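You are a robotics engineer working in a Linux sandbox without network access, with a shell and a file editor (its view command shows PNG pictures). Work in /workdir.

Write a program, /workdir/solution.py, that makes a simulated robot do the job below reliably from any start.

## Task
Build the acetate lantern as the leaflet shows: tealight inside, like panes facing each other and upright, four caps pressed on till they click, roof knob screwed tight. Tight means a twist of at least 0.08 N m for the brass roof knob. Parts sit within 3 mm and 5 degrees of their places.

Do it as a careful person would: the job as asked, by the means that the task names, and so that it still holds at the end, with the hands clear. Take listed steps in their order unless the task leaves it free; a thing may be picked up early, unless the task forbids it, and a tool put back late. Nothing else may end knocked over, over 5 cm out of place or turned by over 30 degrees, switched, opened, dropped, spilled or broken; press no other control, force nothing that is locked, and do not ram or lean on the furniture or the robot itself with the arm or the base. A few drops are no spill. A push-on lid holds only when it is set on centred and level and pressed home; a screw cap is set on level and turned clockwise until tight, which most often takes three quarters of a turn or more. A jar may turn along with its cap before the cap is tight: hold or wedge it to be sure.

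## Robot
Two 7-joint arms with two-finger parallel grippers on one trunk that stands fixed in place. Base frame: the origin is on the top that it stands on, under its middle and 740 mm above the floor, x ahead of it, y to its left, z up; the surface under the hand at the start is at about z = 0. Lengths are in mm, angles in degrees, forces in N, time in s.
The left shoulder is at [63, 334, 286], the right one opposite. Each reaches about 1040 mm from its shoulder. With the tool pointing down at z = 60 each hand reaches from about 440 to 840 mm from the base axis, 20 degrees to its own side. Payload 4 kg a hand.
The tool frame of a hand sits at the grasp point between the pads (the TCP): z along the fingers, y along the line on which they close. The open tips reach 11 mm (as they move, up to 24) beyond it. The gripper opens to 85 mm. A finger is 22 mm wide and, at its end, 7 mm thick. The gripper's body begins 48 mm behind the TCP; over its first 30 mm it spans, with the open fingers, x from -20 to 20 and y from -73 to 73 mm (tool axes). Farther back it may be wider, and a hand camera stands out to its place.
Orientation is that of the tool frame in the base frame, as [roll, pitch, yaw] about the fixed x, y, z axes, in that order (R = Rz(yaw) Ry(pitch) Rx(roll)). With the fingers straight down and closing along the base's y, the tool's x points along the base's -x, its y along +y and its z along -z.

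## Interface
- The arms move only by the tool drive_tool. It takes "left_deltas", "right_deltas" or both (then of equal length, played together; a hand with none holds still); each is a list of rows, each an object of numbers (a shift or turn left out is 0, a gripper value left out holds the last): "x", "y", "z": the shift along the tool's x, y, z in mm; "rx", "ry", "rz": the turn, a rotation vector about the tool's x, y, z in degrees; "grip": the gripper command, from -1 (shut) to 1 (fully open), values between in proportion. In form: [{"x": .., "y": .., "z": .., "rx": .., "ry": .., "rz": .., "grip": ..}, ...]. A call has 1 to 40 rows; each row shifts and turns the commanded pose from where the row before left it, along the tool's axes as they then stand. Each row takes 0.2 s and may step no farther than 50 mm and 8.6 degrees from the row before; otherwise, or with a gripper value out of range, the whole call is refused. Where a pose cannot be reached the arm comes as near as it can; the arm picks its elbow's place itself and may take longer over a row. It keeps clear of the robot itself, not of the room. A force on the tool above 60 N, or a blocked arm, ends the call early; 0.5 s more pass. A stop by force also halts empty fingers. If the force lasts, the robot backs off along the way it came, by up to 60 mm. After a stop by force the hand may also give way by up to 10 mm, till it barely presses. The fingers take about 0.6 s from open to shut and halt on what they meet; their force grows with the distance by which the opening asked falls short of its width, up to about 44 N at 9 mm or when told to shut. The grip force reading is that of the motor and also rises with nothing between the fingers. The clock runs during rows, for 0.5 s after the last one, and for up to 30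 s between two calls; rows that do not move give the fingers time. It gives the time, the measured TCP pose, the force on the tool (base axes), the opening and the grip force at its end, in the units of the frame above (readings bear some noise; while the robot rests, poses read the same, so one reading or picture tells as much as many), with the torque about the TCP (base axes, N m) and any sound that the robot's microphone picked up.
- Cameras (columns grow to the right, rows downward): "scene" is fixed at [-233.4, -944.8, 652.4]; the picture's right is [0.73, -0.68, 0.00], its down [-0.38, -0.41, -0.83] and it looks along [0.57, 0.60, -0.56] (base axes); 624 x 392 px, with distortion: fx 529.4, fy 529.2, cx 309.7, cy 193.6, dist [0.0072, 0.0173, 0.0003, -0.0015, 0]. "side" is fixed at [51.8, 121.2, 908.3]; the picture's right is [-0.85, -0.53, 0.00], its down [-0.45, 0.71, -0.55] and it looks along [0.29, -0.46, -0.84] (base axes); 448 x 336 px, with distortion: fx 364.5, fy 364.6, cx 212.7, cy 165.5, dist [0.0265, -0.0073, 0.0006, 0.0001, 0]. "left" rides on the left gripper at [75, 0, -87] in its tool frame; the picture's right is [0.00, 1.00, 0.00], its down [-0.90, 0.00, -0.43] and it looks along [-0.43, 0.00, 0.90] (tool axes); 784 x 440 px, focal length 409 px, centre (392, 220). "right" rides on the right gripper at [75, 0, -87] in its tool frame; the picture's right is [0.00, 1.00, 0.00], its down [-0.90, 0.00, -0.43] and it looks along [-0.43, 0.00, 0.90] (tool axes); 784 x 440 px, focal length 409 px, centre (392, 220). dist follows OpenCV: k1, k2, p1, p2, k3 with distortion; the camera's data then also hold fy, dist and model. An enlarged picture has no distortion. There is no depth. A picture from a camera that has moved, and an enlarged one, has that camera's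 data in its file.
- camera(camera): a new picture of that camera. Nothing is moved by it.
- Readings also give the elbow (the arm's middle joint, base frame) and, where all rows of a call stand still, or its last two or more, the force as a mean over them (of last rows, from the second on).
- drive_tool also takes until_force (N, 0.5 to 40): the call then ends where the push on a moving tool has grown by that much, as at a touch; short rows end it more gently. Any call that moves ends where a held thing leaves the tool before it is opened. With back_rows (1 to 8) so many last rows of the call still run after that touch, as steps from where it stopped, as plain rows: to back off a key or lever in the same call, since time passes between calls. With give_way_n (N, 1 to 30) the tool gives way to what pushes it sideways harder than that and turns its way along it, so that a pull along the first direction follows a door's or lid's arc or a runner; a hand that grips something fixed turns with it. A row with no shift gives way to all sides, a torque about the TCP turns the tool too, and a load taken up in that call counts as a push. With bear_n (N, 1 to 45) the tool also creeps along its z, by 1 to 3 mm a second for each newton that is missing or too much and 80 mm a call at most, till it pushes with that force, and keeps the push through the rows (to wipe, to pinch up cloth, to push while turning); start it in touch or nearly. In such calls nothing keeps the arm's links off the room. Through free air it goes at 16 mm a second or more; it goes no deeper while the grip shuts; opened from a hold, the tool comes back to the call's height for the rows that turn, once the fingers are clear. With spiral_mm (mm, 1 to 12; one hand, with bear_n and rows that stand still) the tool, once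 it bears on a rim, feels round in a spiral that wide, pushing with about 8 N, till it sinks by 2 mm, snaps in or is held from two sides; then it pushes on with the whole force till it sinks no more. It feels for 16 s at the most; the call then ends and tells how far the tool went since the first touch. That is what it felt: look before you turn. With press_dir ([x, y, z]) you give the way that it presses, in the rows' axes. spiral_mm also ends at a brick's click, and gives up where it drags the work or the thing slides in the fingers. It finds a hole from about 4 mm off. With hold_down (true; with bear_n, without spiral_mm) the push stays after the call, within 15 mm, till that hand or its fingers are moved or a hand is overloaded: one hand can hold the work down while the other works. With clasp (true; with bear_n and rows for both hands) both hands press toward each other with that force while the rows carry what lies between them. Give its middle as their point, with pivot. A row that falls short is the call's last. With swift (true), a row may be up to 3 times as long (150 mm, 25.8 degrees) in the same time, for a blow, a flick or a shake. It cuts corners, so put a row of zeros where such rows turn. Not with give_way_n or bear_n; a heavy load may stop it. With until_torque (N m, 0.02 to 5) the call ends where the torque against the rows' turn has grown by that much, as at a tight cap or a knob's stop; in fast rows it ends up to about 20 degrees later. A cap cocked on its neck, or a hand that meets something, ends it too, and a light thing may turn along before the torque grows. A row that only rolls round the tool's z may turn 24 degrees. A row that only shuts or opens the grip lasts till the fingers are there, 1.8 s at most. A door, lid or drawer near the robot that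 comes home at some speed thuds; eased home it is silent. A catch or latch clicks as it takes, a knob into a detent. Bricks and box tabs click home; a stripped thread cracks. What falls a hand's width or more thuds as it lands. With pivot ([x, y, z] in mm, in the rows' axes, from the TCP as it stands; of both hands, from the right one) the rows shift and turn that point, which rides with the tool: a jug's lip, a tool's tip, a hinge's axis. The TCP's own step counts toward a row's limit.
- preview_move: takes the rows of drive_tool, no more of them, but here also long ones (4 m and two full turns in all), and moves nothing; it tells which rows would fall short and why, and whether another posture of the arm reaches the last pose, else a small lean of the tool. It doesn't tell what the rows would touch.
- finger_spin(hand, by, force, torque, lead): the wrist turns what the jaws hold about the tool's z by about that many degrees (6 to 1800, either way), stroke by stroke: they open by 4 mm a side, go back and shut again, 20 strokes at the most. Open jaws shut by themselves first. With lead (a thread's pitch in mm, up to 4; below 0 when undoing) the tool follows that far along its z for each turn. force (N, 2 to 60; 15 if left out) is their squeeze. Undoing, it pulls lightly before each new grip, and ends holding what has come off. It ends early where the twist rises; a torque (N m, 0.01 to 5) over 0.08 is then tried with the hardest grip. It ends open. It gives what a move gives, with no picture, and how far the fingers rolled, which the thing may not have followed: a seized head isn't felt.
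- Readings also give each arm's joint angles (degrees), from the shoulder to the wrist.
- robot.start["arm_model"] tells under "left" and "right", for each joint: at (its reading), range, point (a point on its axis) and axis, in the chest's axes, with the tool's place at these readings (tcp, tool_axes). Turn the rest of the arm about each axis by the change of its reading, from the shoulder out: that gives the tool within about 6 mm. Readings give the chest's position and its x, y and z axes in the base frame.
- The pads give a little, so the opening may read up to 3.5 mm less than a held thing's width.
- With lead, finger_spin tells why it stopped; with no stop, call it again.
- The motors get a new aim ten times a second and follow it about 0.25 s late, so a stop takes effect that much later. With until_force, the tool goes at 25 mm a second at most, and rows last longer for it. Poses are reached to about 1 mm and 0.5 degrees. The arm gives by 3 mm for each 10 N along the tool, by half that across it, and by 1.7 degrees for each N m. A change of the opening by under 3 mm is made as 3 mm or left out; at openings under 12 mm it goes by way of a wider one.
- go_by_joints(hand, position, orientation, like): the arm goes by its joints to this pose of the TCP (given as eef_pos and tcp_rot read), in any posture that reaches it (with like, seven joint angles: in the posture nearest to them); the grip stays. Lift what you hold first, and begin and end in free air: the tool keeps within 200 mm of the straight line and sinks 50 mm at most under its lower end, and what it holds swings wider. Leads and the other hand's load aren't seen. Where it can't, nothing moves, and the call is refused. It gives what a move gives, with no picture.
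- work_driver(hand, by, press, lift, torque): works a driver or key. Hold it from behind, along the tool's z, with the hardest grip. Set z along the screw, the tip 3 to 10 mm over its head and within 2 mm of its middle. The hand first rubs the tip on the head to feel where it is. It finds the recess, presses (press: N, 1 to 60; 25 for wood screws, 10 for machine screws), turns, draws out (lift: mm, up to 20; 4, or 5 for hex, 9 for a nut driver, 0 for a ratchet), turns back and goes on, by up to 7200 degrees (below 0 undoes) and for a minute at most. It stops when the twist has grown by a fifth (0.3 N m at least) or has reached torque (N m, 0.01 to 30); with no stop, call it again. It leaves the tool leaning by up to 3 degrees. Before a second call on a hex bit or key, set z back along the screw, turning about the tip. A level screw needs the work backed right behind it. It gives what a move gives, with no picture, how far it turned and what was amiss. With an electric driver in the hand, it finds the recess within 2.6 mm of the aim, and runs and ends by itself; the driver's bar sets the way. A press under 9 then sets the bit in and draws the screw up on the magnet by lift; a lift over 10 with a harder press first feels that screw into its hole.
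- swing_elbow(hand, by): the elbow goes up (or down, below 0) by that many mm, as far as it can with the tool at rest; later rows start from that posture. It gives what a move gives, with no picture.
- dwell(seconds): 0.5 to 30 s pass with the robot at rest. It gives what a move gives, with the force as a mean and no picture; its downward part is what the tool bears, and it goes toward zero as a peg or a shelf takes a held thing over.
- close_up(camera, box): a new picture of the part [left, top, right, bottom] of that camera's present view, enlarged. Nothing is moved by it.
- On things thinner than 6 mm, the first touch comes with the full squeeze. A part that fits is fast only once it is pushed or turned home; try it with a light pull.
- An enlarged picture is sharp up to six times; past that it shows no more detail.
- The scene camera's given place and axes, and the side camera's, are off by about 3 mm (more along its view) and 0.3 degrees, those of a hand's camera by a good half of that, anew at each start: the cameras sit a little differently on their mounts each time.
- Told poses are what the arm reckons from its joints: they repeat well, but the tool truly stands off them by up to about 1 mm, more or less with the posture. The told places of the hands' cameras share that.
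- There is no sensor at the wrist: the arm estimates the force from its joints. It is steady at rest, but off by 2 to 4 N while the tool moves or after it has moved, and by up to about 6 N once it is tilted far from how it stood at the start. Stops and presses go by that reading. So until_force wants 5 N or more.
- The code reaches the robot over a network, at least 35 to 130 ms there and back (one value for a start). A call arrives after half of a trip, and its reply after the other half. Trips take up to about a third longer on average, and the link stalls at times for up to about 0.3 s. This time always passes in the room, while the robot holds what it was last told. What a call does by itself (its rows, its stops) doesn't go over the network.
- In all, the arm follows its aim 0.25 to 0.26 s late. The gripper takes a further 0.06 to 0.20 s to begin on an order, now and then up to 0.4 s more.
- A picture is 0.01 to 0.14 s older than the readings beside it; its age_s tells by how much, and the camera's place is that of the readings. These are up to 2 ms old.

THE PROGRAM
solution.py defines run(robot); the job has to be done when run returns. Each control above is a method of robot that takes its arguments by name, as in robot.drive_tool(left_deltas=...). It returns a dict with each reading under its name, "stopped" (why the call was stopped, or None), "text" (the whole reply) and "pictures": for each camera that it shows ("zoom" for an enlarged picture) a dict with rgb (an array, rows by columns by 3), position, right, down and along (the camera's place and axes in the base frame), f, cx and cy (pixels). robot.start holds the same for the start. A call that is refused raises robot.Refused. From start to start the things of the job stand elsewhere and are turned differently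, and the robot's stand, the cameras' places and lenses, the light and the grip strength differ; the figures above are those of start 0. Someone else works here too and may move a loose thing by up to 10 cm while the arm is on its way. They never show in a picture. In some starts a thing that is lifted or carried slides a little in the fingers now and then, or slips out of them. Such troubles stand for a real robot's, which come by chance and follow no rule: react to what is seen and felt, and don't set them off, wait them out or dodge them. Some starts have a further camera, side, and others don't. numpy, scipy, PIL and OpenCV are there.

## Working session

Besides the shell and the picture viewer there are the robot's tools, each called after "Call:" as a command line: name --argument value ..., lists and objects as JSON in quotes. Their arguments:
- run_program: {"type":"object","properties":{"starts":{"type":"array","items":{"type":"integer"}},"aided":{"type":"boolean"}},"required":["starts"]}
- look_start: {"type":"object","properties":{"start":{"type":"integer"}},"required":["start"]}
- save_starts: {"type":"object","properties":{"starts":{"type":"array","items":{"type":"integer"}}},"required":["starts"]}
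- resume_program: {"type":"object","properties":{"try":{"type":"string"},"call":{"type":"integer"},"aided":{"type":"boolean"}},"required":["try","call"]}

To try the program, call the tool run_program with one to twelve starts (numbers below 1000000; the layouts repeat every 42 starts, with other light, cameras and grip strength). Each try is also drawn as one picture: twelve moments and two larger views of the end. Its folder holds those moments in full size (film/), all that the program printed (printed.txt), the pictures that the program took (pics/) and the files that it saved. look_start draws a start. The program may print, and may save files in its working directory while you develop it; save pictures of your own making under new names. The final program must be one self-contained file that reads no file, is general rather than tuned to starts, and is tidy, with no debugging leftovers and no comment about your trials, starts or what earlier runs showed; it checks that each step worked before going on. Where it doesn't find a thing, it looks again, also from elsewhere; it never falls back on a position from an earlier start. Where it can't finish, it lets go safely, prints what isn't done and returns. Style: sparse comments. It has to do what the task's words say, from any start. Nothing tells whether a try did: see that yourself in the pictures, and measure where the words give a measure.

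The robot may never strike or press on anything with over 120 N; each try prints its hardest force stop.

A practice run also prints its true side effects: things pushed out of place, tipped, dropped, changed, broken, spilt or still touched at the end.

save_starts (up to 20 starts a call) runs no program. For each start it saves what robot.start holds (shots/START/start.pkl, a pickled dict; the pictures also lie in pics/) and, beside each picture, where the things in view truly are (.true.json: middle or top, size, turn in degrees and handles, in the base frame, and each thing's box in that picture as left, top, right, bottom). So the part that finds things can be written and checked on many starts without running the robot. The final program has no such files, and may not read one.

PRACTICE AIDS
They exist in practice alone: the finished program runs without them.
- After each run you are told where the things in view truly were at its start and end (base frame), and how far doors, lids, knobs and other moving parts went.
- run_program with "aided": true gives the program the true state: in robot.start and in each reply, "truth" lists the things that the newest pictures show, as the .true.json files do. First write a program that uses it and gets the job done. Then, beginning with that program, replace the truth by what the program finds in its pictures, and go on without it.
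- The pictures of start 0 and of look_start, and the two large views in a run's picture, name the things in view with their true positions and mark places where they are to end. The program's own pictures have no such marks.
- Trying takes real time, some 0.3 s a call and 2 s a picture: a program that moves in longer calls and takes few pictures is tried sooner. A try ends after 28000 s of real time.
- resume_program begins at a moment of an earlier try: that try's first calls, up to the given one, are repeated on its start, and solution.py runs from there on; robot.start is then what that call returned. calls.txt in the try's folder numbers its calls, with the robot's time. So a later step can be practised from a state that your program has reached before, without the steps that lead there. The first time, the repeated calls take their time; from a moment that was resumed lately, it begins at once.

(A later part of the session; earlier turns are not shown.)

View /tmp/m.png

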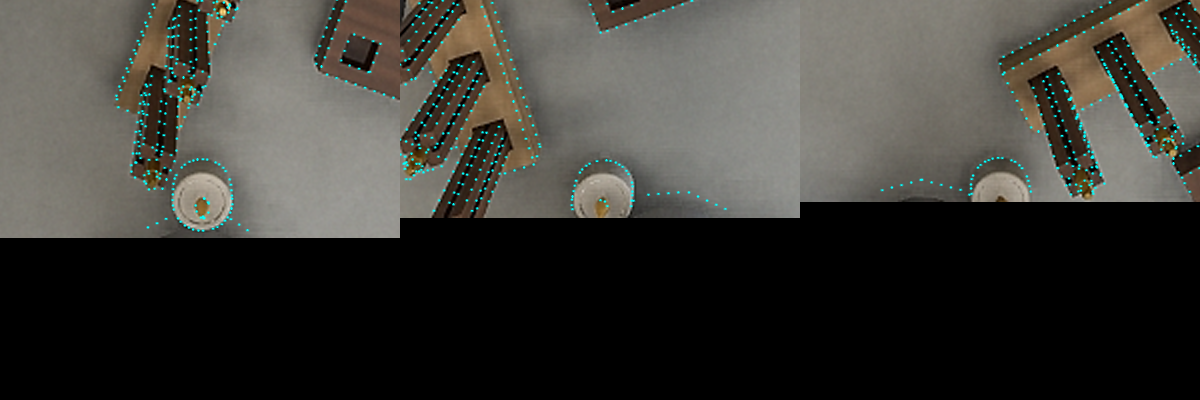

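Call:
run_program --starts '[294,295,296,297,298,299,300,301,302,303,304,305]'

```text
start 294: the program ran to its end; ended at 1119 s after 538 calls; force stops 0; side effects: none; picture: runs/040_start294/film.png
truly, at the start (base frame, mm): lantern base middle [311.0, -371.0, 17.0], turned -95.0 degrees; lantern post middle [177.0, -250.0, 72.0], turned -91.0 degrees; lantern post middle [223.0, -250.0, 72.0], turned -91.0 degrees; lantern post middle [269.0, -251.0, 72.0], turned -91.0 degrees; lantern post middle [315.0, -251.0, 72.0], turned -91.0 degrees; battery tealight middle [308.0, 1.0, 18.0], turned 151.0 degrees; green lantern pane middle [280.0, -515.0, 55.0], turned -89.0 degrees; green lantern pane middle [184.0, -517.0, 55.0], turned -89.0 degrees; red lantern pane middle [232.0, -516.0, 55.0], turned -89.0 degrees; red lantern pane middle [328.0, -515.0, 55.0], turned -89.0 degrees; lantern top frame middle [467.0, -413.0, 5.0], turned -88.0 degrees; copper lantern roof middle [480.0, -3.0, 31.0], turned -105.0 degrees; gold post cap middle [317.0, -653.0, 9.0], turned -7.0 degrees; gold post cap middle [432.0, -629.0, 9.0], turned -112.0 degrees; gold post cap middle [404.0, -541.0, 9.0], turned 169.0 degrees; gold post cap middle [184.0, -334.0, 9.0], turned -127.0 degrees
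truly, at the end (base frame, mm): lantern base middle [311.0, -371.0, 17.0], turned -95.0 degrees; lantern post middle [363.0, -328.0, 80.0], turned -6.0 degrees; lantern post middle [258.0, -414.0, 80.0], turned -96.0 degrees; lantern post middle [268.0, -318.0, 80.0], turned 174.0 degrees; lantern post middle [354.0, -424.0, 80.0], turned -96.0 degrees; battery tealight middle [311.0, -371.0, 44.0], turned 76.0 degrees; green lantern pane middle [358.0, -376.0, 76.0], turned -97.0 degrees; green lantern pane middle [263.0, -365.0, 76.0], turned -96.0 degrees; red lantern pane middle [316.0, -323.0, 76.0], turned -6.0 degrees; red lantern pane middle [305.0, -419.0, 76.0], turned -7.0 degrees; lantern top frame middle [311.0, -371.0, 133.0], turned -7.0 degrees; copper lantern roof middle [311.0, -371.0, 162.0], turned 173.0 degrees; gold post cap middle [363.0, -328.0, 147.0], turned 58.0 degrees; gold post cap middle [354.0, -424.0, 147.0], turned -86.0 degrees; gold post cap middle [258.0, -414.0, 147.0], turned -167.0 degrees; gold post cap middle [268.0, -318.0, 147.0], turned -157.0 degrees
The lantern is built.

start 295: the program ran to its end; ended at 1200 s after 562 calls; force stops 0; side effects: none; picture: runs/040_start295/film.png
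truly, at the start (base frame, mm): lantern base middle [274.0, 7.0, 17.0], turned -85.0 degrees; lantern post middle [173.0, 156.0, 72.0], turned -80.0 degrees; lantern post middle [219.0, 164.0, 72.0], turned -80.0 degrees; lantern post middle [264.0, 172.0, 72.0], turned -80.0 degrees; lantern post middle [309.0, 180.0, 72.0], turned -80.0 degrees; battery tealight middle [471.0, 306.0, 18.0], turned 13.0 degrees; green lantern pane middle [353.0, -215.0, 55.0], turned -67.0 degrees; green lantern pane middle [264.0, -252.0, 55.0], turned -67.0 degrees; red lantern pane middle [309.0, -233.0, 55.0], turned -67.0 degrees; red lantern pane middle [397.0, -196.0, 55.0], turned -67.0 degrees; lantern top frame middle [443.0, -2.0, 5.0], turned -89.0 degrees; copper lantern roof middle [443.0, 200.0, 31.0], turned 118.0 degrees; gold post cap middle [506.0, -191.0, 9.0], turned 129.0 degrees; gold post cap middle [405.0, -367.0, 9.0], turned -121.0 degrees; gold post cap middle [322.0, -391.0, 9.0], turned -39.0 degrees; gold post cap middle [292.0, -107.0, 9.0], turned 132.0 degrees
truly, at the end (base frame, mm): lantern base middle [274.0, 7.0, 17.0], turned -85.0 degrees; lantern post middle [231.0, -45.0, 80.0], turned 5.0 degrees; lantern post middle [326.0, -36.0, 80.0], turned -85.0 degrees; lantern post middle [318.0, 59.0, 80.0], turned -85.0 degrees; lantern post middle [222.0, 51.0, 80.0], turned 6.0 degrees; battery tealight middle [274.0, 7.0, 44.0], turned -43.0 degrees; green lantern pane middle [270.0, 55.0, 76.0], turned 5.0 degrees; green lantern pane middle [279.0, -41.0, 76.0], turned 5.0 degrees; red lantern pane middle [226.0, 3.0, 76.0], turned -85.0 degrees; red lantern pane middle [322.0, 12.0, 76.0], turned -85.0 degrees; lantern top frame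 middle [274.0, 7.0, 133.0], turned -85.0 degrees; copper lantern roof middle [274.0, 7.0, 162.0], turned 94.0 degrees; gold post cap middle [318.0, 59.0, 147.0], turned 135.0 degrees; gold post cap middle [222.0, 51.0, 147.0], turned -49.0 degrees; gold post cap middle [326.0, -36.0, 147.0], turned 25.0 degrees; gold post cap middle [231.0, -45.0, 147.0], turned 154.0 degrees
Trouble: the fingers missed the tealight.
The lantern is built.

start 296: the simulator could not run this start; take another

start 297: the program ran to its end; ended at 1234 s after 552 calls; force stops 0; side effects: none; picture: runs/040_start297/film.png
truly, at the start (base frame, mm): lantern base middle [132.0, 53.0, 17.0], turned 91.0 degrees; lantern post middle [295.0, 147.0, 72.0], turned -95.0 degrees; lantern post middle [341.0, 143.0, 72.0], turned -95.0 degrees; lantern post middle [387.0, 139.0, 72.0], turned -95.0 degrees; lantern post middle [433.0, 135.0, 72.0], turned -95.0 degrees; battery tealight middle [307.0, -34.0, 18.0], turned 76.0 degrees; green lantern pane middle [314.0, -221.0, 55.0], turned -101.0 degrees; green lantern pane middle [220.0, -203.0, 55.0], turned -101.0 degrees; red lantern pane middle [267.0, -212.0, 55.0], turned -101.0 degrees; red lantern pane middle [361.0, -230.0, 55.0], turned -101.0 degrees; lantern top frame middle [450.0, 10.0, 5.0], turned -70.0 degrees; copper lantern roof middle [333.0, 244.0, 31.0], turned -55.0 degrees; gold post cap middle [240.0, -324.0, 9.0], turned 175.0 degrees; gold post cap middle [358.0, -99.0, 9.0], turned -18.0 degrees; gold post cap middle [141.0, -116.0, 9.0], turned -11.0 degrees; gold post cap middle [482.0, -208.0, 9.0], turned 120.0 degrees
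truly, at the end (base frame, mm): lantern base middle [175.0, 54.0, 17.0], turned 91.0 degrees; lantern post middle [126.0, 101.0, 80.0], turned -89.0 degrees; lantern post middle [224.0, 6.0, 80.0], turned 1.0 degrees; lantern post middle [222.0, 102.0, 80.0], turned -89.0 degrees; lantern post middle [128.0, 5.0, 80.0], turned 1.0 degrees; battery tealight middle [176.0, 54.0, 44.0], turned 77.0 degrees; green lantern pane middle [175.0, 102.0, 76.0], turned -180.0 degrees; green lantern pane middle [175.0, 6.0, 76.0], turned 0.0 degrees; red lantern pane middle [223.0, 54.0, 76.0], turned -90.0 degrees; red lantern pane middle [127.0, 54.0, 76.0], turned -90.0 degrees; lantern top frame middle [175.0, 54.0, 133.0], turned 0.0 degrees; copper lantern roof middle [175.0, 54.0, 162.0], turned -1.0 degrees; gold post cap middle [128.0, 5.0, 147.0], turned 72.0 degrees; gold post cap middle [224.0, 6.0, 147.0], turned -18.0 degrees; gold post cap middle [222.0, 102.0, 147.0], turned 10.0 degrees; gold post cap middle [126.0, 101.0, 147.0], turned 153.0 degrees
The lantern is built.

start 298: the simulator could not run this start; take another

start 299: the program ran to its end; ended at 1140 s after 539 calls; force stops 0; side effects: none; picture: runs/040_start299/film.png
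truly, at the start (base frame, mm): lantern base middle [179.0, -14.0, 17.0], turned -115.0 degrees; lantern post middle [193.0, 137.0, 72.0], turned -91.0 degrees; lantern post middle [239.0, 136.0, 72.0], turned -91.0 degrees; lantern post middle [285.0, 136.0, 72.0], turned -91.0 degrees; lantern post middle [331.0, 135.0, 72.0], turned -91.0 degrees; battery tealight middle [270.0, 201.0, 18.0], turned 67.0 degrees; green lantern pane middle [356.0, -199.0, 55.0], turned -96.0 degrees; green lantern pane middle [260.0, -188.0, 55.0], turned -96.0 degrees; red lantern pane middle [308.0, -193.0, 55.0], turned -96.0 degrees; red lantern pane middle [404.0, -204.0, 55.0], turned -96.0 degrees; lantern top frame middle [377.0, -23.0, 5.0], turned -72.0 degrees; copper lantern roof middle [442.0, 114.0, 31.0], turned -94.0 degrees; gold post cap middle [467.0, -200.0, 9.0], turned -23.0 degrees; gold post cap middle [190.0, -259.0, 9.0], turned -30.0 degrees; gold post cap middle [159.0, -330.0, 9.0], turned 141.0 degrees; gold post cap middle [270.0, -302.0, 9.0], turned 77.0 degrees
truly, at the end (base frame, mm): lantern base middle [179.0, -14.0, 17.0], turned -115.0 degrees; lantern post middle [115.0, -37.0, 80.0], turned -25.0 degrees; lantern post middle [243.0, 9.0, 80.0], turned -115.0 degrees; lantern post middle [156.0, 50.0, 80.0], turned -25.0 degrees; lantern post middle [202.0, -78.0, 80.0], turned 155.0 degrees; battery tealight middle [179.0, -13.0, 44.0], turned 32.0 degrees; green lantern pane middle [135.0, 7.0, 76.0], turned -116.0 degrees; green lantern pane middle [222.0, -35.0, 76.0], turned -116.0 degrees; red lantern pane middle [158.0, -57.0, 76.0], turned -26.0 degrees; red lantern pane middle [200.0, 29.0, 76.0], turned 154.0 degrees; lantern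 top frame middle [179.0, -14.0, 133.0], turned -116.0 degrees; copper lantern roof middle [179.0, -14.0, 162.0], turned 154.0 degrees; gold post cap middle [156.0, 50.0, 147.0], turned 0.0 degrees; gold post cap middle [243.0, 9.0, 147.0], turned 2.0 degrees; gold post cap middle [115.0, -37.0, 147.0], turned 32.0 degrees; gold post cap middle [202.0, -78.0, 147.0], turned 41.0 degrees
Trouble: the fingers missed the cap.
The lantern is built.

start 300: the program ran to its end; ended at 1499 s after 712 calls; force stops 0; side effects: none; picture: runs/040_start300/film.png
truly, at the start (base frame, mm): lantern base middle [187.0, 68.0, 17.0], turned 76.0 degrees; lantern post middle [294.0, 233.0, 72.0], turned -102.0 degrees; lantern post middle [339.0, 223.0, 72.0], turned -102.0 degrees; lantern post middle [384.0, 213.0, 72.0], turned -102.0 degrees; lantern post middle [429.0, 203.0, 72.0], turned -102.0 degrees; battery tealight middle [462.0, 312.0, 18.0], turned -85.0 degrees; green lantern pane middle [300.0, -106.0, 55.0], turned -83.0 degrees; green lantern pane middle [205.0, -118.0, 55.0], turned -83.0 degrees; red lantern pane middle [253.0, -112.0, 55.0], turned -83.0 degrees; red lantern pane middle [348.0, -100.0, 55.0], turned -83.0 degrees; lantern top frame middle [410.0, 48.0, 5.0], turned -102.0 degrees; copper lantern roof middle [515.0, 399.0, 31.0], turned -150.0 degrees; gold post cap middle [210.0, -218.0, 9.0], turned 99.0 degrees; gold post cap middle [483.0, -133.0, 9.0], turned 47.0 degrees; gold post cap middle [405.0, -168.0, 9.0], turned -179.0 degrees; gold post cap middle [101.0, -52.0, 9.0], turned 20.0 degrees
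truly, at the end (base frame, mm): lantern base middle [187.0, 68.0, 17.0], turned 76.0 degrees; lantern post middle [245.0, 103.0, 80.0], turned -104.0 degrees; lantern post middle [152.0, 126.0, 80.0], turned -104.0 degrees; lantern post middle [129.0, 33.0, 80.0], turned 166.0 degrees; lantern post middle [222.0, 10.0, 80.0], turned 166.0 degrees; battery tealight middle [187.0, 68.0, 44.0], turned -169.0 degrees; green lantern pane middle [140.0, 80.0, 76.0], turned -104.0 degrees; green lantern pane middle [234.0, 57.0, 76.0], turned -104.0 degrees; red lantern pane middle [176.0, 21.0, 76.0], turned -14.0 degrees; red lantern pane middle [199.0, 115.0, 76.0], turned 166.0 degrees; lantern top frame middle [187.0, 68.0, 133.0], turned -104.0 degrees; copper lantern roof middle [188.0, 68.0, 162.0], turned 76.0 degrees; gold post cap middle [222.0, 10.0, 147.0], turned -175.0 degrees; gold post cap middle [245.0, 103.0, 147.0], turned 88.0 degrees; gold post cap middle [129.0, 33.0, 147.0], turned -103.0 degrees; gold post cap middle [152.0, 126.0, 147.0], turned 40.0 degrees
Trouble: the post slipped out of the right hand.
Trouble: the fingers missed the cap.
The lantern is built.

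start 301: the program crashed; ended at 1198 s after 627 calls; force stops 0; side effects: none; picture: runs/040_start301/film.png
truly, at the start (base frame, mm): lantern base middle [303.0, -340.0, 17.0], turned -91.0 degrees; lantern post middle [217.0, -206.0, 72.0], turned -83.0 degrees; lantern post middle [263.0, -200.0, 72.0], turned -83.0 degrees; lantern post middle [308.0, -195.0, 72.0], turned -83.0 degrees; lantern post middle [354.0, -189.0, 72.0], turned -83.0 degrees; battery tealight middle [339.0, -98.0, 18.0], turned -23.0 degrees; green lantern pane middle [302.0, -580.0, 55.0], turned -116.0 degrees; green lantern pane middle [216.0, -538.0, 55.0], turned -116.0 degrees; red lantern pane middle [259.0, -559.0, 55.0], turned -116.0 degrees; red lantern pane middle [345.0, -601.0, 55.0], turned -116.0 degrees; lantern top frame middle [455.0, -352.0, 5.0], turned 89.0 degrees; copper lantern roof middle [137.0, -26.0, 31.0], turned -61.0 degrees; gold post cap middle [258.0, -704.0, 9.0], turned 162.0 degrees; gold post cap middle [465.0, -619.0, 9.0], turned -158.0 degrees; gold post cap middle [199.0, -290.0, 9.0], turned 103.0 degrees; gold post cap middle [337.0, -456.0, 9.0], turned 44.0 degrees
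truly, at the end (base frame, mm): lantern base middle [303.0, -340.0, 17.0], turned -91.0 degrees; lantern post middle [352.0, -294.0, 80.0], turned 179.0 degrees; lantern post middle [257.0, -291.0, 80.0], turned -92.0 degrees; lantern post middle [254.0, -387.0, 80.0], turned 179.0 degrees; lantern post middle [350.0, -389.0, 80.0], turned -92.0 degrees; battery tealight middle [304.0, -340.0, 44.0], turned 45.0 degrees; green lantern pane middle [351.0, -341.0, 76.0], turned -91.0 degrees; green lantern pane middle [255.0, -339.0, 76.0], turned -91.0 degrees; red lantern pane middle [302.0, -388.0, 76.0], turned -1.0 degrees; red lantern pane middle [305.0, -292.0, 76.0], turned -1.0 degrees; lantern top frame middle [303.0, -340.0, 133.0], turned 89.0 degrees; copper lantern roof middle [303.0, -340.0, 162.0], turned -91.0 degrees; gold post cap middle [350.0, -389.0, 147.0], turned -149.0 degrees; gold post cap middle [352.0, -294.0, 147.0], turned -105.0 degrees; gold post cap middle [257.0, -291.0, 147.0], turned 28.0 degrees; gold post cap middle [254.0, -387.0, 147.0], turned 99.0 degrees
Trouble: the knob slipped out of the right hand.
Trouble: the knob slipped out of the left hand.
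solution.py:78: RuntimeWarning: invalid value encountered in arcsin
  return -np.degrees(np.arcsin(pose[2, 0]))
Traceback (most recent call last):
  File "solution.py", line 1867, in run
    Job(robot).build()
    ~~~~~~~~~~~~~~~~^^
  File "solution.py", line 1853, in build
    self.work()
    ~~~~~~~~~^^
  File "solution.py", line 1832, in work
    self.advance(self.open_seats()[0])
    ~~~~~~~~~~~~^^^^^^^^^^^^^^^^^^^^^^
  File "solution.py", line 1792, in advance
    log("==", seats[plan.goal or 0].name if plan.goal is not None else seats[0].shape.name, arm.name, round(lean_of(plan.grasp)), round(plan.cost, 1), plan.source.way, "t", arm.reply["t"]) #dbg
                                                                                                      ~~~~~^^^^^^^^^^^^^^^^^^^^^
ValueError: cannot convert float NaN to integer

start 302: the program ran to its end; ended at 1016 s after 511 calls; force stops 0; side effects: none; picture: runs/040_start302/film.png
truly, at the start (base frame, mm): lantern base middle [239.0, -410.0, 17.0], turned -15.0 degrees; lantern post middle [178.0, -276.0, 72.0], turned -89.0 degrees; lantern post middle [224.0, -275.0, 72.0], turned -89.0 degrees; lantern post middle [270.0, -274.0, 72.0], turned -89.0 degrees; lantern post middle [316.0, -273.0, 72.0], turned -89.0 degrees; battery tealight middle [394.0, -75.0, 18.0], turned -7.0 degrees; green lantern pane middle [314.0, -577.0, 55.0], turned -82.0 degrees; green lantern pane middle [219.0, -591.0, 55.0], turned -82.0 degrees; red lantern pane middle [267.0, -584.0, 55.0], turned -82.0 degrees; red lantern pane middle [361.0, -570.0, 55.0], turned -82.0 degrees; lantern top frame middle [408.0, -409.0, 5.0], turned -96.0 degrees; copper lantern roof middle [224.0, -133.0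, 31.0], turned 118.0 degrees; gold post cap middle [171.0, -696.0, 9.0], turned 170.0 degrees; gold post cap middle [56.0, -784.0, 9.0], turned 110.0 degrees; gold post cap middle [145.0, -632.0, 9.0], turned 5.0 degrees; gold post cap middle [505.0, -664.0, 9.0], turned -116.0 degrees
truly, at the end (base frame, mm): lantern base middle [239.0, -410.0, 17.0], turned -15.0 degrees; lantern post middle [297.0, -376.0, 80.0], turned -105.0 degrees; lantern post middle [180.0, -444.0, 80.0], turned -105.0 degrees; lantern post middle [205.0, -352.0, 80.0], turned 165.0 degrees; lantern post middle [273.0, -469.0, 80.0], turned -105.0 degrees; battery tealight middle [239.0, -410.0, 44.0], turned 48.0 degrees; green lantern pane middle [285.0, -422.0, 76.0], turned -106.0 degrees; green lantern pane middle [193.0, -397.0, 76.0], turned -106.0 degrees; red lantern pane middle [252.0, -364.0, 76.0], turned -15.0 degrees; red lantern pane middle [226.0, -457.0, 76.0], turned -16.0 degrees; lantern top frame middle [239.0, -410.0, 133.0], turned -106.0 degrees; copper lantern roof middle [239.0, -410.0, 162.0], turned 74.0 degrees; gold post cap middle [297.0, -377.0, 147.0], turned -129.0 degrees; gold post cap middle [273.0, -469.0, 147.0], turned -175.0 degrees; gold post cap middle [180.0, -444.0, 147.0], turned 40.0 degrees; gold post cap middle [205.0, -352.0, 147.0], turned 19.0 degrees
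The lantern is built.

start 303: the program ran to its end; ended at 1377 s after 746 calls; force stops 0; side effects: none; picture: runs/040_start303/film.png
truly, at the start (base frame, mm): lantern base middle [296.0, -5.0, 17.0], turned -92.0 degrees; lantern post middle [229.0, 198.0, 72.0], turned -119.0 degrees; lantern post middle [270.0, 176.0, 72.0], turned -119.0 degrees; lantern post middle [310.0, 154.0, 72.0], turned -119.0 degrees; lantern post middle [350.0, 132.0, 72.0], turned -119.0 degrees; battery tealight middle [156.0, -7.0, 18.0], turned 171.0 degrees; green lantern pane middle [305.0, -149.0, 55.0], turned -92.0 degrees; green lantern pane middle [209.0, -145.0, 55.0], turned -92.0 degrees; red lantern pane middle [257.0, -147.0, 55.0], turned -92.0 degrees; red lantern pane middle [353.0, -151.0, 55.0], turned -92.0 degrees; lantern top frame middle [453.0, -3.0, 5.0], turned -96.0 degrees; copper lantern roof middle [437.0, 320.0, 31.0], turned 40.0 degrees; gold post cap middle [55.0, -204.0, 9.0], turned -11.0 degrees; gold post cap middle [154.0, -182.0, 9.0], turned -101.0 degrees; gold post cap middle [404.0, -172.0, 9.0], turned 121.0 degrees; gold post cap middle [497.0, -237.0, 9.0], turned 86.0 degrees
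truly, at the end (base frame, mm): lantern base middle [296.0, -5.0, 17.0], turned -92.0 degrees; lantern post middle [342.0, -54.0, 80.0], turned 178.0 degrees; lantern post middle [345.0, 42.0, 80.0], turned -92.0 degrees; lantern post middle [249.0, 45.0, 80.0], turned 178.0 degrees; lantern post middle [246.0, -51.0, 80.0], turned 178.0 degrees; battery tealight middle [296.0, -4.0, 44.0], turned 179.0 degrees; green lantern pane middle [248.0, -3.0, 76.0], turned -92.0 degrees; green lantern pane middle [344.0, -7.0, 76.0], turned -92.0 degrees; red lantern pane middle [297.0, 43.0, 76.0], turned -2.0 degrees; red lantern pane middle [294.0, -53.0, 76.0], turned -2.0 degrees; lantern top frame middle [295.0, -5.0, 133.0], turned -92.0 degrees; copper lantern roof middle [437.0, 320.0, 31.0], turned 40.0 degrees; gold post cap middle [247.0, -62.0, 150.0], turned 115.0 degrees; gold post cap middle [154.0, -182.0, 9.0], turned -101.0 degrees; gold post cap middle [404.0, -172.0, 9.0], turned 121.0 degrees; gold post cap middle [497.0, -237.0, 9.0], turned 86.0 degrees
Trouble: the cap is not fast in its place.
Trouble: the cap is not where it was.
Trouble: the cap is not where it was.
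Trouble: the cap is not where it was.
Trouble: the cap is not where it was.
Trouble: the cap is not where it was.
Not done: cap 1, cap 2, cap 3, cap 4, roof, knob.

start 304: the program ran to its end; ended at 1121 s after 550 calls; force stops 0; side effects: none; picture: runs/040_start304/film.png
truly, at the start (base frame, mm): lantern base middle [232.0, -10.0, 17.0], turned -134.0 degrees; lantern post middle [311.0, 129.0, 72.0], turned -91.0 degrees; lantern post middle [357.0, 129.0, 72.0], turned -91.0 degrees; lantern post middle [403.0, 128.0, 72.0], turned -91.0 degrees; lantern post middle [449.0, 128.0, 72.0], turned -91.0 degrees; battery tealight middle [554.0, 253.0, 18.0], turned -171.0 degrees; green lantern pane middle [357.0, -187.0, 55.0], turned -84.0 degrees; green lantern pane middle [261.0, -197.0, 55.0], turned -84.0 degrees; red lantern pane middle [309.0, -192.0, 55.0], turned -84.0 degrees; red lantern pane middle [405.0, -182.0, 55.0], turned -84.0 degrees; lantern top frame middle [429.0, 9.0, 5.0], turned -85.0 degrees; copper lantern roof middle [112.0, 179.0, 31.0], turned 159.0 degrees; gold post cap middle [72.0, -101.0, 9.0], turned 31.0 degrees; gold post cap middle [168.0, -293.0, 9.0], turned -153.0 degrees; gold post cap middle [475.0, -217.0, 9.0], turned 116.0 degrees; gold post cap middle [489.0, -137.0, 9.0], turned 156.0 degrees
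truly, at the end (base frame, mm): lantern base middle [232.0, -10.0, 17.0], turned -134.0 degrees; lantern post middle [231.0, 58.0, 80.0], turned -134.0 degrees; lantern post middle [164.0, -11.0, 80.0], turned -134.0 degrees; lantern post middle [300.0, -9.0, 80.0], turned -44.0 degrees; lantern post middle [233.0, -78.0, 80.0], turned -134.0 degrees; battery tealight middle [233.0, -10.0, 44.0], turned 55.0 degrees; green lantern pane middle [267.0, -43.0, 76.0], turned -135.0 degrees; green lantern pane middle [198.0, 24.0, 76.0], turned -135.0 degrees; red lantern pane middle [266.0, 25.0, 76.0], turned -45.0 degrees; red lantern pane middle [198.0, -44.0, 76.0], turned -45.0 degrees; lantern top frame middle [232.0, -10.0, 133.0], turned -45.0 degrees; copper lantern roof middle [232.0, -9.0, 162.0], turned -135.0 degrees; gold post cap middle [300.0, -9.0, 147.0], turned 37.0 degrees; gold post cap middle [164.0, -11.0, 147.0], turned 96.0 degrees; gold post cap middle [231.0, 58.0, 147.0], turned 137.0 degrees; gold post cap middle [233.0, -77.0, 147.0], turned 140.0 degrees
Trouble: the top frame slipped out of the left hand.
The lantern is built.

start 305: the program ran to its end; ended at 1089 s after 556 calls; force stops 0; side effects: none; picture: runs/040_start305/film.png
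truly, at the start (base frame, mm): lantern base middle [276.0, -406.0, 17.0], turned 43.0 degrees; lantern post middle [186.0, -269.0, 72.0], turned -83.0 degrees; lantern post middle [232.0, -263.0, 72.0], turned -83.0 degrees; lantern post middle [278.0, -257.0, 72.0], turned -83.0 degrees; lantern post middle [323.0, -251.0, 72.0], turned -83.0 degrees; battery tealight middle [430.0, -243.0, 18.0], turned -100.0 degrees; green lantern pane middle [257.0, -605.0, 55.0], turned -111.0 degrees; green lantern pane middle [167.0, -571.0, 55.0], turned -111.0 degrees; red lantern pane middle [212.0, -588.0, 55.0], turned -111.0 degrees; red lantern pane middle [302.0, -622.0, 55.0], turned -111.0 degrees; lantern top frame middle [464.0, -415.0, 5.0], turned -87.0 degrees; copper lantern roof middle [403.0, -153.0, 31.0], turned 112.0 degrees; gold post cap middle [532.0, -677.0, 9.0], turned -50.0 degrees; gold post cap middle [463.0, -601.0, 9.0], turned 61.0 degrees; gold post cap middle [253.0, -777.0, 9.0], turned -130.0 degrees; gold post cap middle [426.0, -540.0, 9.0], turned -45.0 degrees
truly, at the end (base frame, mm): lantern base middle [276.0, -406.0, 17.0], turned 43.0 degrees; lantern post middle [279.0, -338.0, 80.0], turned -47.0 degrees; lantern post middle [208.0, -403.0, 80.0], turned -137.0 degrees; lantern post middle [273.0, -474.0, 80.0], turned -139.0 degrees; lantern post middle [344.0, -409.0, 80.0], turned -138.0 degrees; battery tealight middle [277.0, -406.0, 44.0], turned -177.0 degrees; green lantern pane middle [308.0, -442.0, 76.0], turned 42.0 degrees; green lantern pane middle [244.0, -370.0, 76.0], turned 42.0 degrees; red lantern pane middle [240.0, -438.0, 76.0], turned -48.0 degrees; red lantern pane middle [312.0, -374.0, 76.0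], turned -48.0 degrees; lantern top frame middle [276.0, -406.0, 133.0], turned -138.0 degrees; copper lantern roof middle [276.0, -406.0, 162.0], turned 41.0 degrees; gold post cap middle [344.0, -409.0, 147.0], turned 5.0 degrees; gold post cap middle [279.0, -338.0, 147.0], turned 115.0 degrees; gold post cap middle [273.0, -474.0, 147.0], turned -149.0 degrees; gold post cap middle [208.0, -403.0, 147.0], turned -114.0 degrees
Trouble: the cap slipped out of the right hand.
The lantern is built.
```

```bash
cd /workdir; echo ---301; awk '/^== knob/{p=1} p' runs/040_start301/log.txt | grep -v "cand\|lantern \[" | cut -c1-190 | head -60; echo ---303;  awk '/^== cap/{p=1} p' runs/040_start303/log.txt | grep -v "cand\|lantern \[" | cut -c1-170 | head -70
```

```text
---301
== knob right 0 7.20 [0.00 0.00 1.00] t 906.90
  133 take knob 0.94 0.91 [0.09 0.32 -0.38 0.00 0.00 -0.00] [1.22]
grip 25.90 err [-0.05 -0.16 -0.51 -0.10 0.00 -0.40] [-1.00 -0.50 -1.00] t 926.40
STOP stopped in row 4 (right hand): the held thing left the tool; the commanded pose is now the measured one
SLIP knob [466.05 -198.56 156.20] t 929.40 width 0.00
TROUBLE the knob slipped out of the right hand
state 929.40
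STOCK missing [] []
state 979.40
== knob right 0 11.10 [0.00 0.00 1.00] t 979.40
  134 take knob 0.82 0.95 [1.61 -5.98 12.44 -104.45 90.00 0.00] [1.05 1.05 0.63 0.59 0.58]
state 996.60
== knob left 45 20.10 [0.00 0.00 1.00] t 962.30
elbow 48.30 [-6.70 9.30 48.30 82.30 -7.00 91.60 8.60]
  136 take knob 0.93 0.97 [-0.15 0.05 -0.98 -0.29 -0.00 0.00] [1.17 1.17 0.63 0.61 0.55]
grip 25.90 err [0.26 -0.09 -0.34 0.03 -0.40 0.17] [0.40 -1.20 2.70] t 1035.20
stage [439.97 40.05 1.63 0.40 -0.00 30.14] 0
HEARD heard: thud t 1046.20
STOP stopped in row 35 (left hand): the held thing left the tool; the commanded pose is now the measured one
SLIP knob [439.72 39.30 217.48] t 1046.20 width 0.00
TROUBLE the knob slipped out of the left hand
state 1046.20
STOCK missing [('knob', 1)] []
STOCK missing [] [('knob', array([ 576.,   49.,   20.,  180.,   55., -173.]))]
state 1154.00
== knob right -10 86.30 [0.00 0.00 1.00] t 1154.00
  138 take knob 0.89 0.95 [1.54 -9.08 8.87 -94.54 -35.00 0.00] [1.13 1.12 1.03 0.72 0.70]
state 1197.20
---303
== cap 2 left 8 7.90 [0.00 0.00 1.00] t 522.30
detour 31 0.15
  106 take cap 0.97 0.92 [-0.11 1.18 -1.23 0.00 0.00 -0.00] [1.24]
grip 16.70 err [0.37 0.01 0.52 0.11 -0.10 0.10] [0.50 0.40 0.80] t 552.00
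detour 20 7.00
  107 lantern base 0.85 [0.25 -0.46 -0.12 -0.00 -0.00 -0.02]
  108 guide post 1.00 [-0.91 0.06 0.00 0.08 0.25 -0.27]
lower 16.60 False [0.37 0.22 15.88 -0.20 -0.10 0.29] [-1.40 0.40 -0.80]
  109 load cap 0.86 [-0.58 -0.04 -0.13 0.00 0.04 -0.00] [0.86 -0.02 0.23 0.25 0.23] t 566.10
  110 near post 1.00 [-0.92 -0.11 0.00 -0.00 -0.00 0.00]
sight [-0.94 0.18 16.15 -0.20 -0.06 0.29]
lower 10.60 False [0.29 -0.46 9.75 -0.20 -0.06 0.29] [-0.30 0.20 -1.00]
lower 2.60 True [1.17 0.09 7.05 -0.20 -0.06 0.29] [-1.00 0.00 0.10]
  111 load cap 0.69 [0.40 -0.02 -0.02 0.00 0.02 -0.00] [0.69 -0.07 0.30 0.20 0.08] t 572.30
  112 near post 1.00 [-0.17 0.01 0.00 0.00 -0.00 -0.00]
sight [0.91 -0.13 14.39 -0.19 -0.03 -0.21]
lower 10.60 False [0.41 -0.15 10.59 -0.19 -0.03 -0.21] [0.10 -1.00 -0.70]
lower 2.60 True [0.21 1.03 7.49 0.20 0.27 0.23] [-0.40 -1.10 -0.20]
  113 load cap 0.73 [-3.73 0.05 -5.13 0.00 0.04 -0.00] [0.73 -0.05 0.73 0.24 0.22] t 579.40
  114 near post 1.00 [-0.28 0.18 0.00 -0.00 -0.00 0.01]
sight [-4.78 0.41 9.59 0.20 0.30 0.22]
lower 10.60 False [1.22 -0.12 10.46 -0.19 0.00 0.28] [0.50 -0.60 0.30]
lower 2.60 False [0.08 0.56 2.66 -0.19 0.00 -0.22] [0.30 0.20 0.10]
lower -6 True [0.00 0.16 2.56 -0.19 0.00 -0.22] [0.80 0.90 0.30]
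press False [4.30 1.37 -4.89 0.00 -0.60 -0.15] [0.20 0.50 1.90]
  116 lantern base 0.68 [-0.12 0.05 0.18 -0.00 -0.00 -0.37]
  118 check cap 0.14 0.13 [0.40 -1.76 2.29] [0.14 0.07 0.06]
TROUBLE the cap is not fast in its place
state 595.10
  119 lantern base 0.70 [0.02 0.71 -0.01 -0.00 -0.00 0.29]
  120 guide post 0.84 [1.19 -1.05 0.01 -0.10 0.07 -0.00]
  122 lantern base 0.69 [-0.19 -0.49 0.30 -0.00 -0.00 -0.32]
  124 check cap 0.13 -0.06 [-2.57 1.09 11.44] [0.11 0.05 0.13]
STOCK missing [('cap', 1)] []
STOCK missing [] [('cap', array([239., -59., 145.,  20.,  90.,   0.]))]
state 713.80
== cap left -75 12.30 [0.00 0.00 1.00] t 695.40
  126 take cap 0.59 0.87 [0.10 -2.54 0.24 -28.94 -0.00 0.00] [0.80 0.75 0.75 0.74 0.72]
TROUBLE the cap is not where it was
state 756.80
MISS left [0.80 2.00 -2.16 0.09 0.20 0.28] [0.10 -22.30 35.70 104.50 22.70 73.90 -26.30]
STOCK missing [('cap', 1)] []
STOCK missing [] [('cap', array([252., -52., 145., 138.,  90.,   0.]))]
state 868.20
== cap left -75 15.20 [0.00 0.00 1.00] t 850.60
  128 take cap 0.55 0.86 [-0.12 10.08 9.26 88.27 -0.00 -0.00] [0.75 0.70 0.69 0.68 0.68]
TROUBLE the cap is not where it was
state 914.50
STOCK missing [('cap', 1)] []
STOCK missing [] [('cap', array([407., 614.,   9.,  78.,  90.,   0.]))]
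state 1020.90
== cap left -75 15.00 [0.00 0.00 1.00] t 1002.60
  130 take cap 0.25 0.53 [0.07 -2.88 5.15 -27.87 0.00 0.00] [0.36 0.36 0.34 0.34 0.34]
TROUBLE the cap is not where it was
state 1063.90
STOCK missing [('cap', 1)] []
elbow 50.50 [-4.80 9.10 50.30 82.10 -7.10 92.00 8.60]
STOCK missing [] [('cap', array([406., 558.,   9.,  82.,  90.,   0.]))]
state 1170.20
== cap left -75 15.60 [0.00 0.00 1.00] t 1153.70
  132 take cap 0.24 0.52 [0.46 -2.74 6.42 -27.22 0.00 0.00] [0.35 0.34 0.34 0.32 0.32]
TROUBLE the cap is not where it was
state 1213.90
STOCK missing [('cap', 1)] []
STOCK missing [] [('cap', array([418., 608.,  17., 180.,  20., -70.]))]
state 1322.70
== cap left -20 65.00 [0.00 0.00 1.00] t 1304.30
  134 take cap 0.28 0.40 [2.06 -4.25 8.64 -96.99 -70.00 -0.00] [0.35 0.32 0.32 0.31 0.31]
TROUBLE the cap is not where it was
state 1366.20
```

```bash
cd /workdir; ls; wc -l dev/*.py; cat mk.sh; ls script.txt resume.txt 2>&1
```

```text
bak
callat.sh
dev
mk.sh
mont.py
pics
plot_layouts.py
resume.txt
runs
shots
show.py
solution.py
start0
stat.sh
truth_tab.py
   105 dev/a_geom.py
   232 dev/b_shapes.py
    28 dev/base0.py
    33 dev/base1.py
   256 dev/c2_find.py
   152 dev/c_vision.py
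   213 dev/d_arm.py
    21 dev/dbg.py
    39 dev/dims.py
   234 dev/f_plan.py
   675 dev/g_job.py
     8 dev/ld.py
    10 dev/sim.py
     3 dev/sub.py
    26 dev/t0.py
    14 dev/t1.py
    17 dev/t10.py
    24 dev/t11.py
    35 dev/t12.py
    22 dev/t13.py
    18 dev/t14.py
    30 dev/t15.py
     4 dev/t16.py
    11 dev/t17.py
    10 dev/t18.py
    20 dev/t19.py
     8 dev/t2.py
     9 dev/t20.py
    15 dev/t3.py
     8 dev/t4.py
    17 dev/t5.py
     9 dev/t6.py
    11 dev/t7.py
    30 dev/t8.py
    15 dev/t9.py
    16 dev/x_test.py
    18 dev/y_stub.py
    63 dev/z_debug.py
  2459 total
cd /workdir; cat dev/a_geom.py dev/b_shapes.py dev/c_vision.py $(ls dev/c2_*.py 2>/dev/null) dev/d_arm.py dev/f_plan.py dev/g_job.py dev/z_debug.py "$@" > solution.py; cd /tmp && python3 -c "exec(open('/workdir/solution.py').read())"
ls: cannot access 'script.txt': No such file or directory
resume.txt
```

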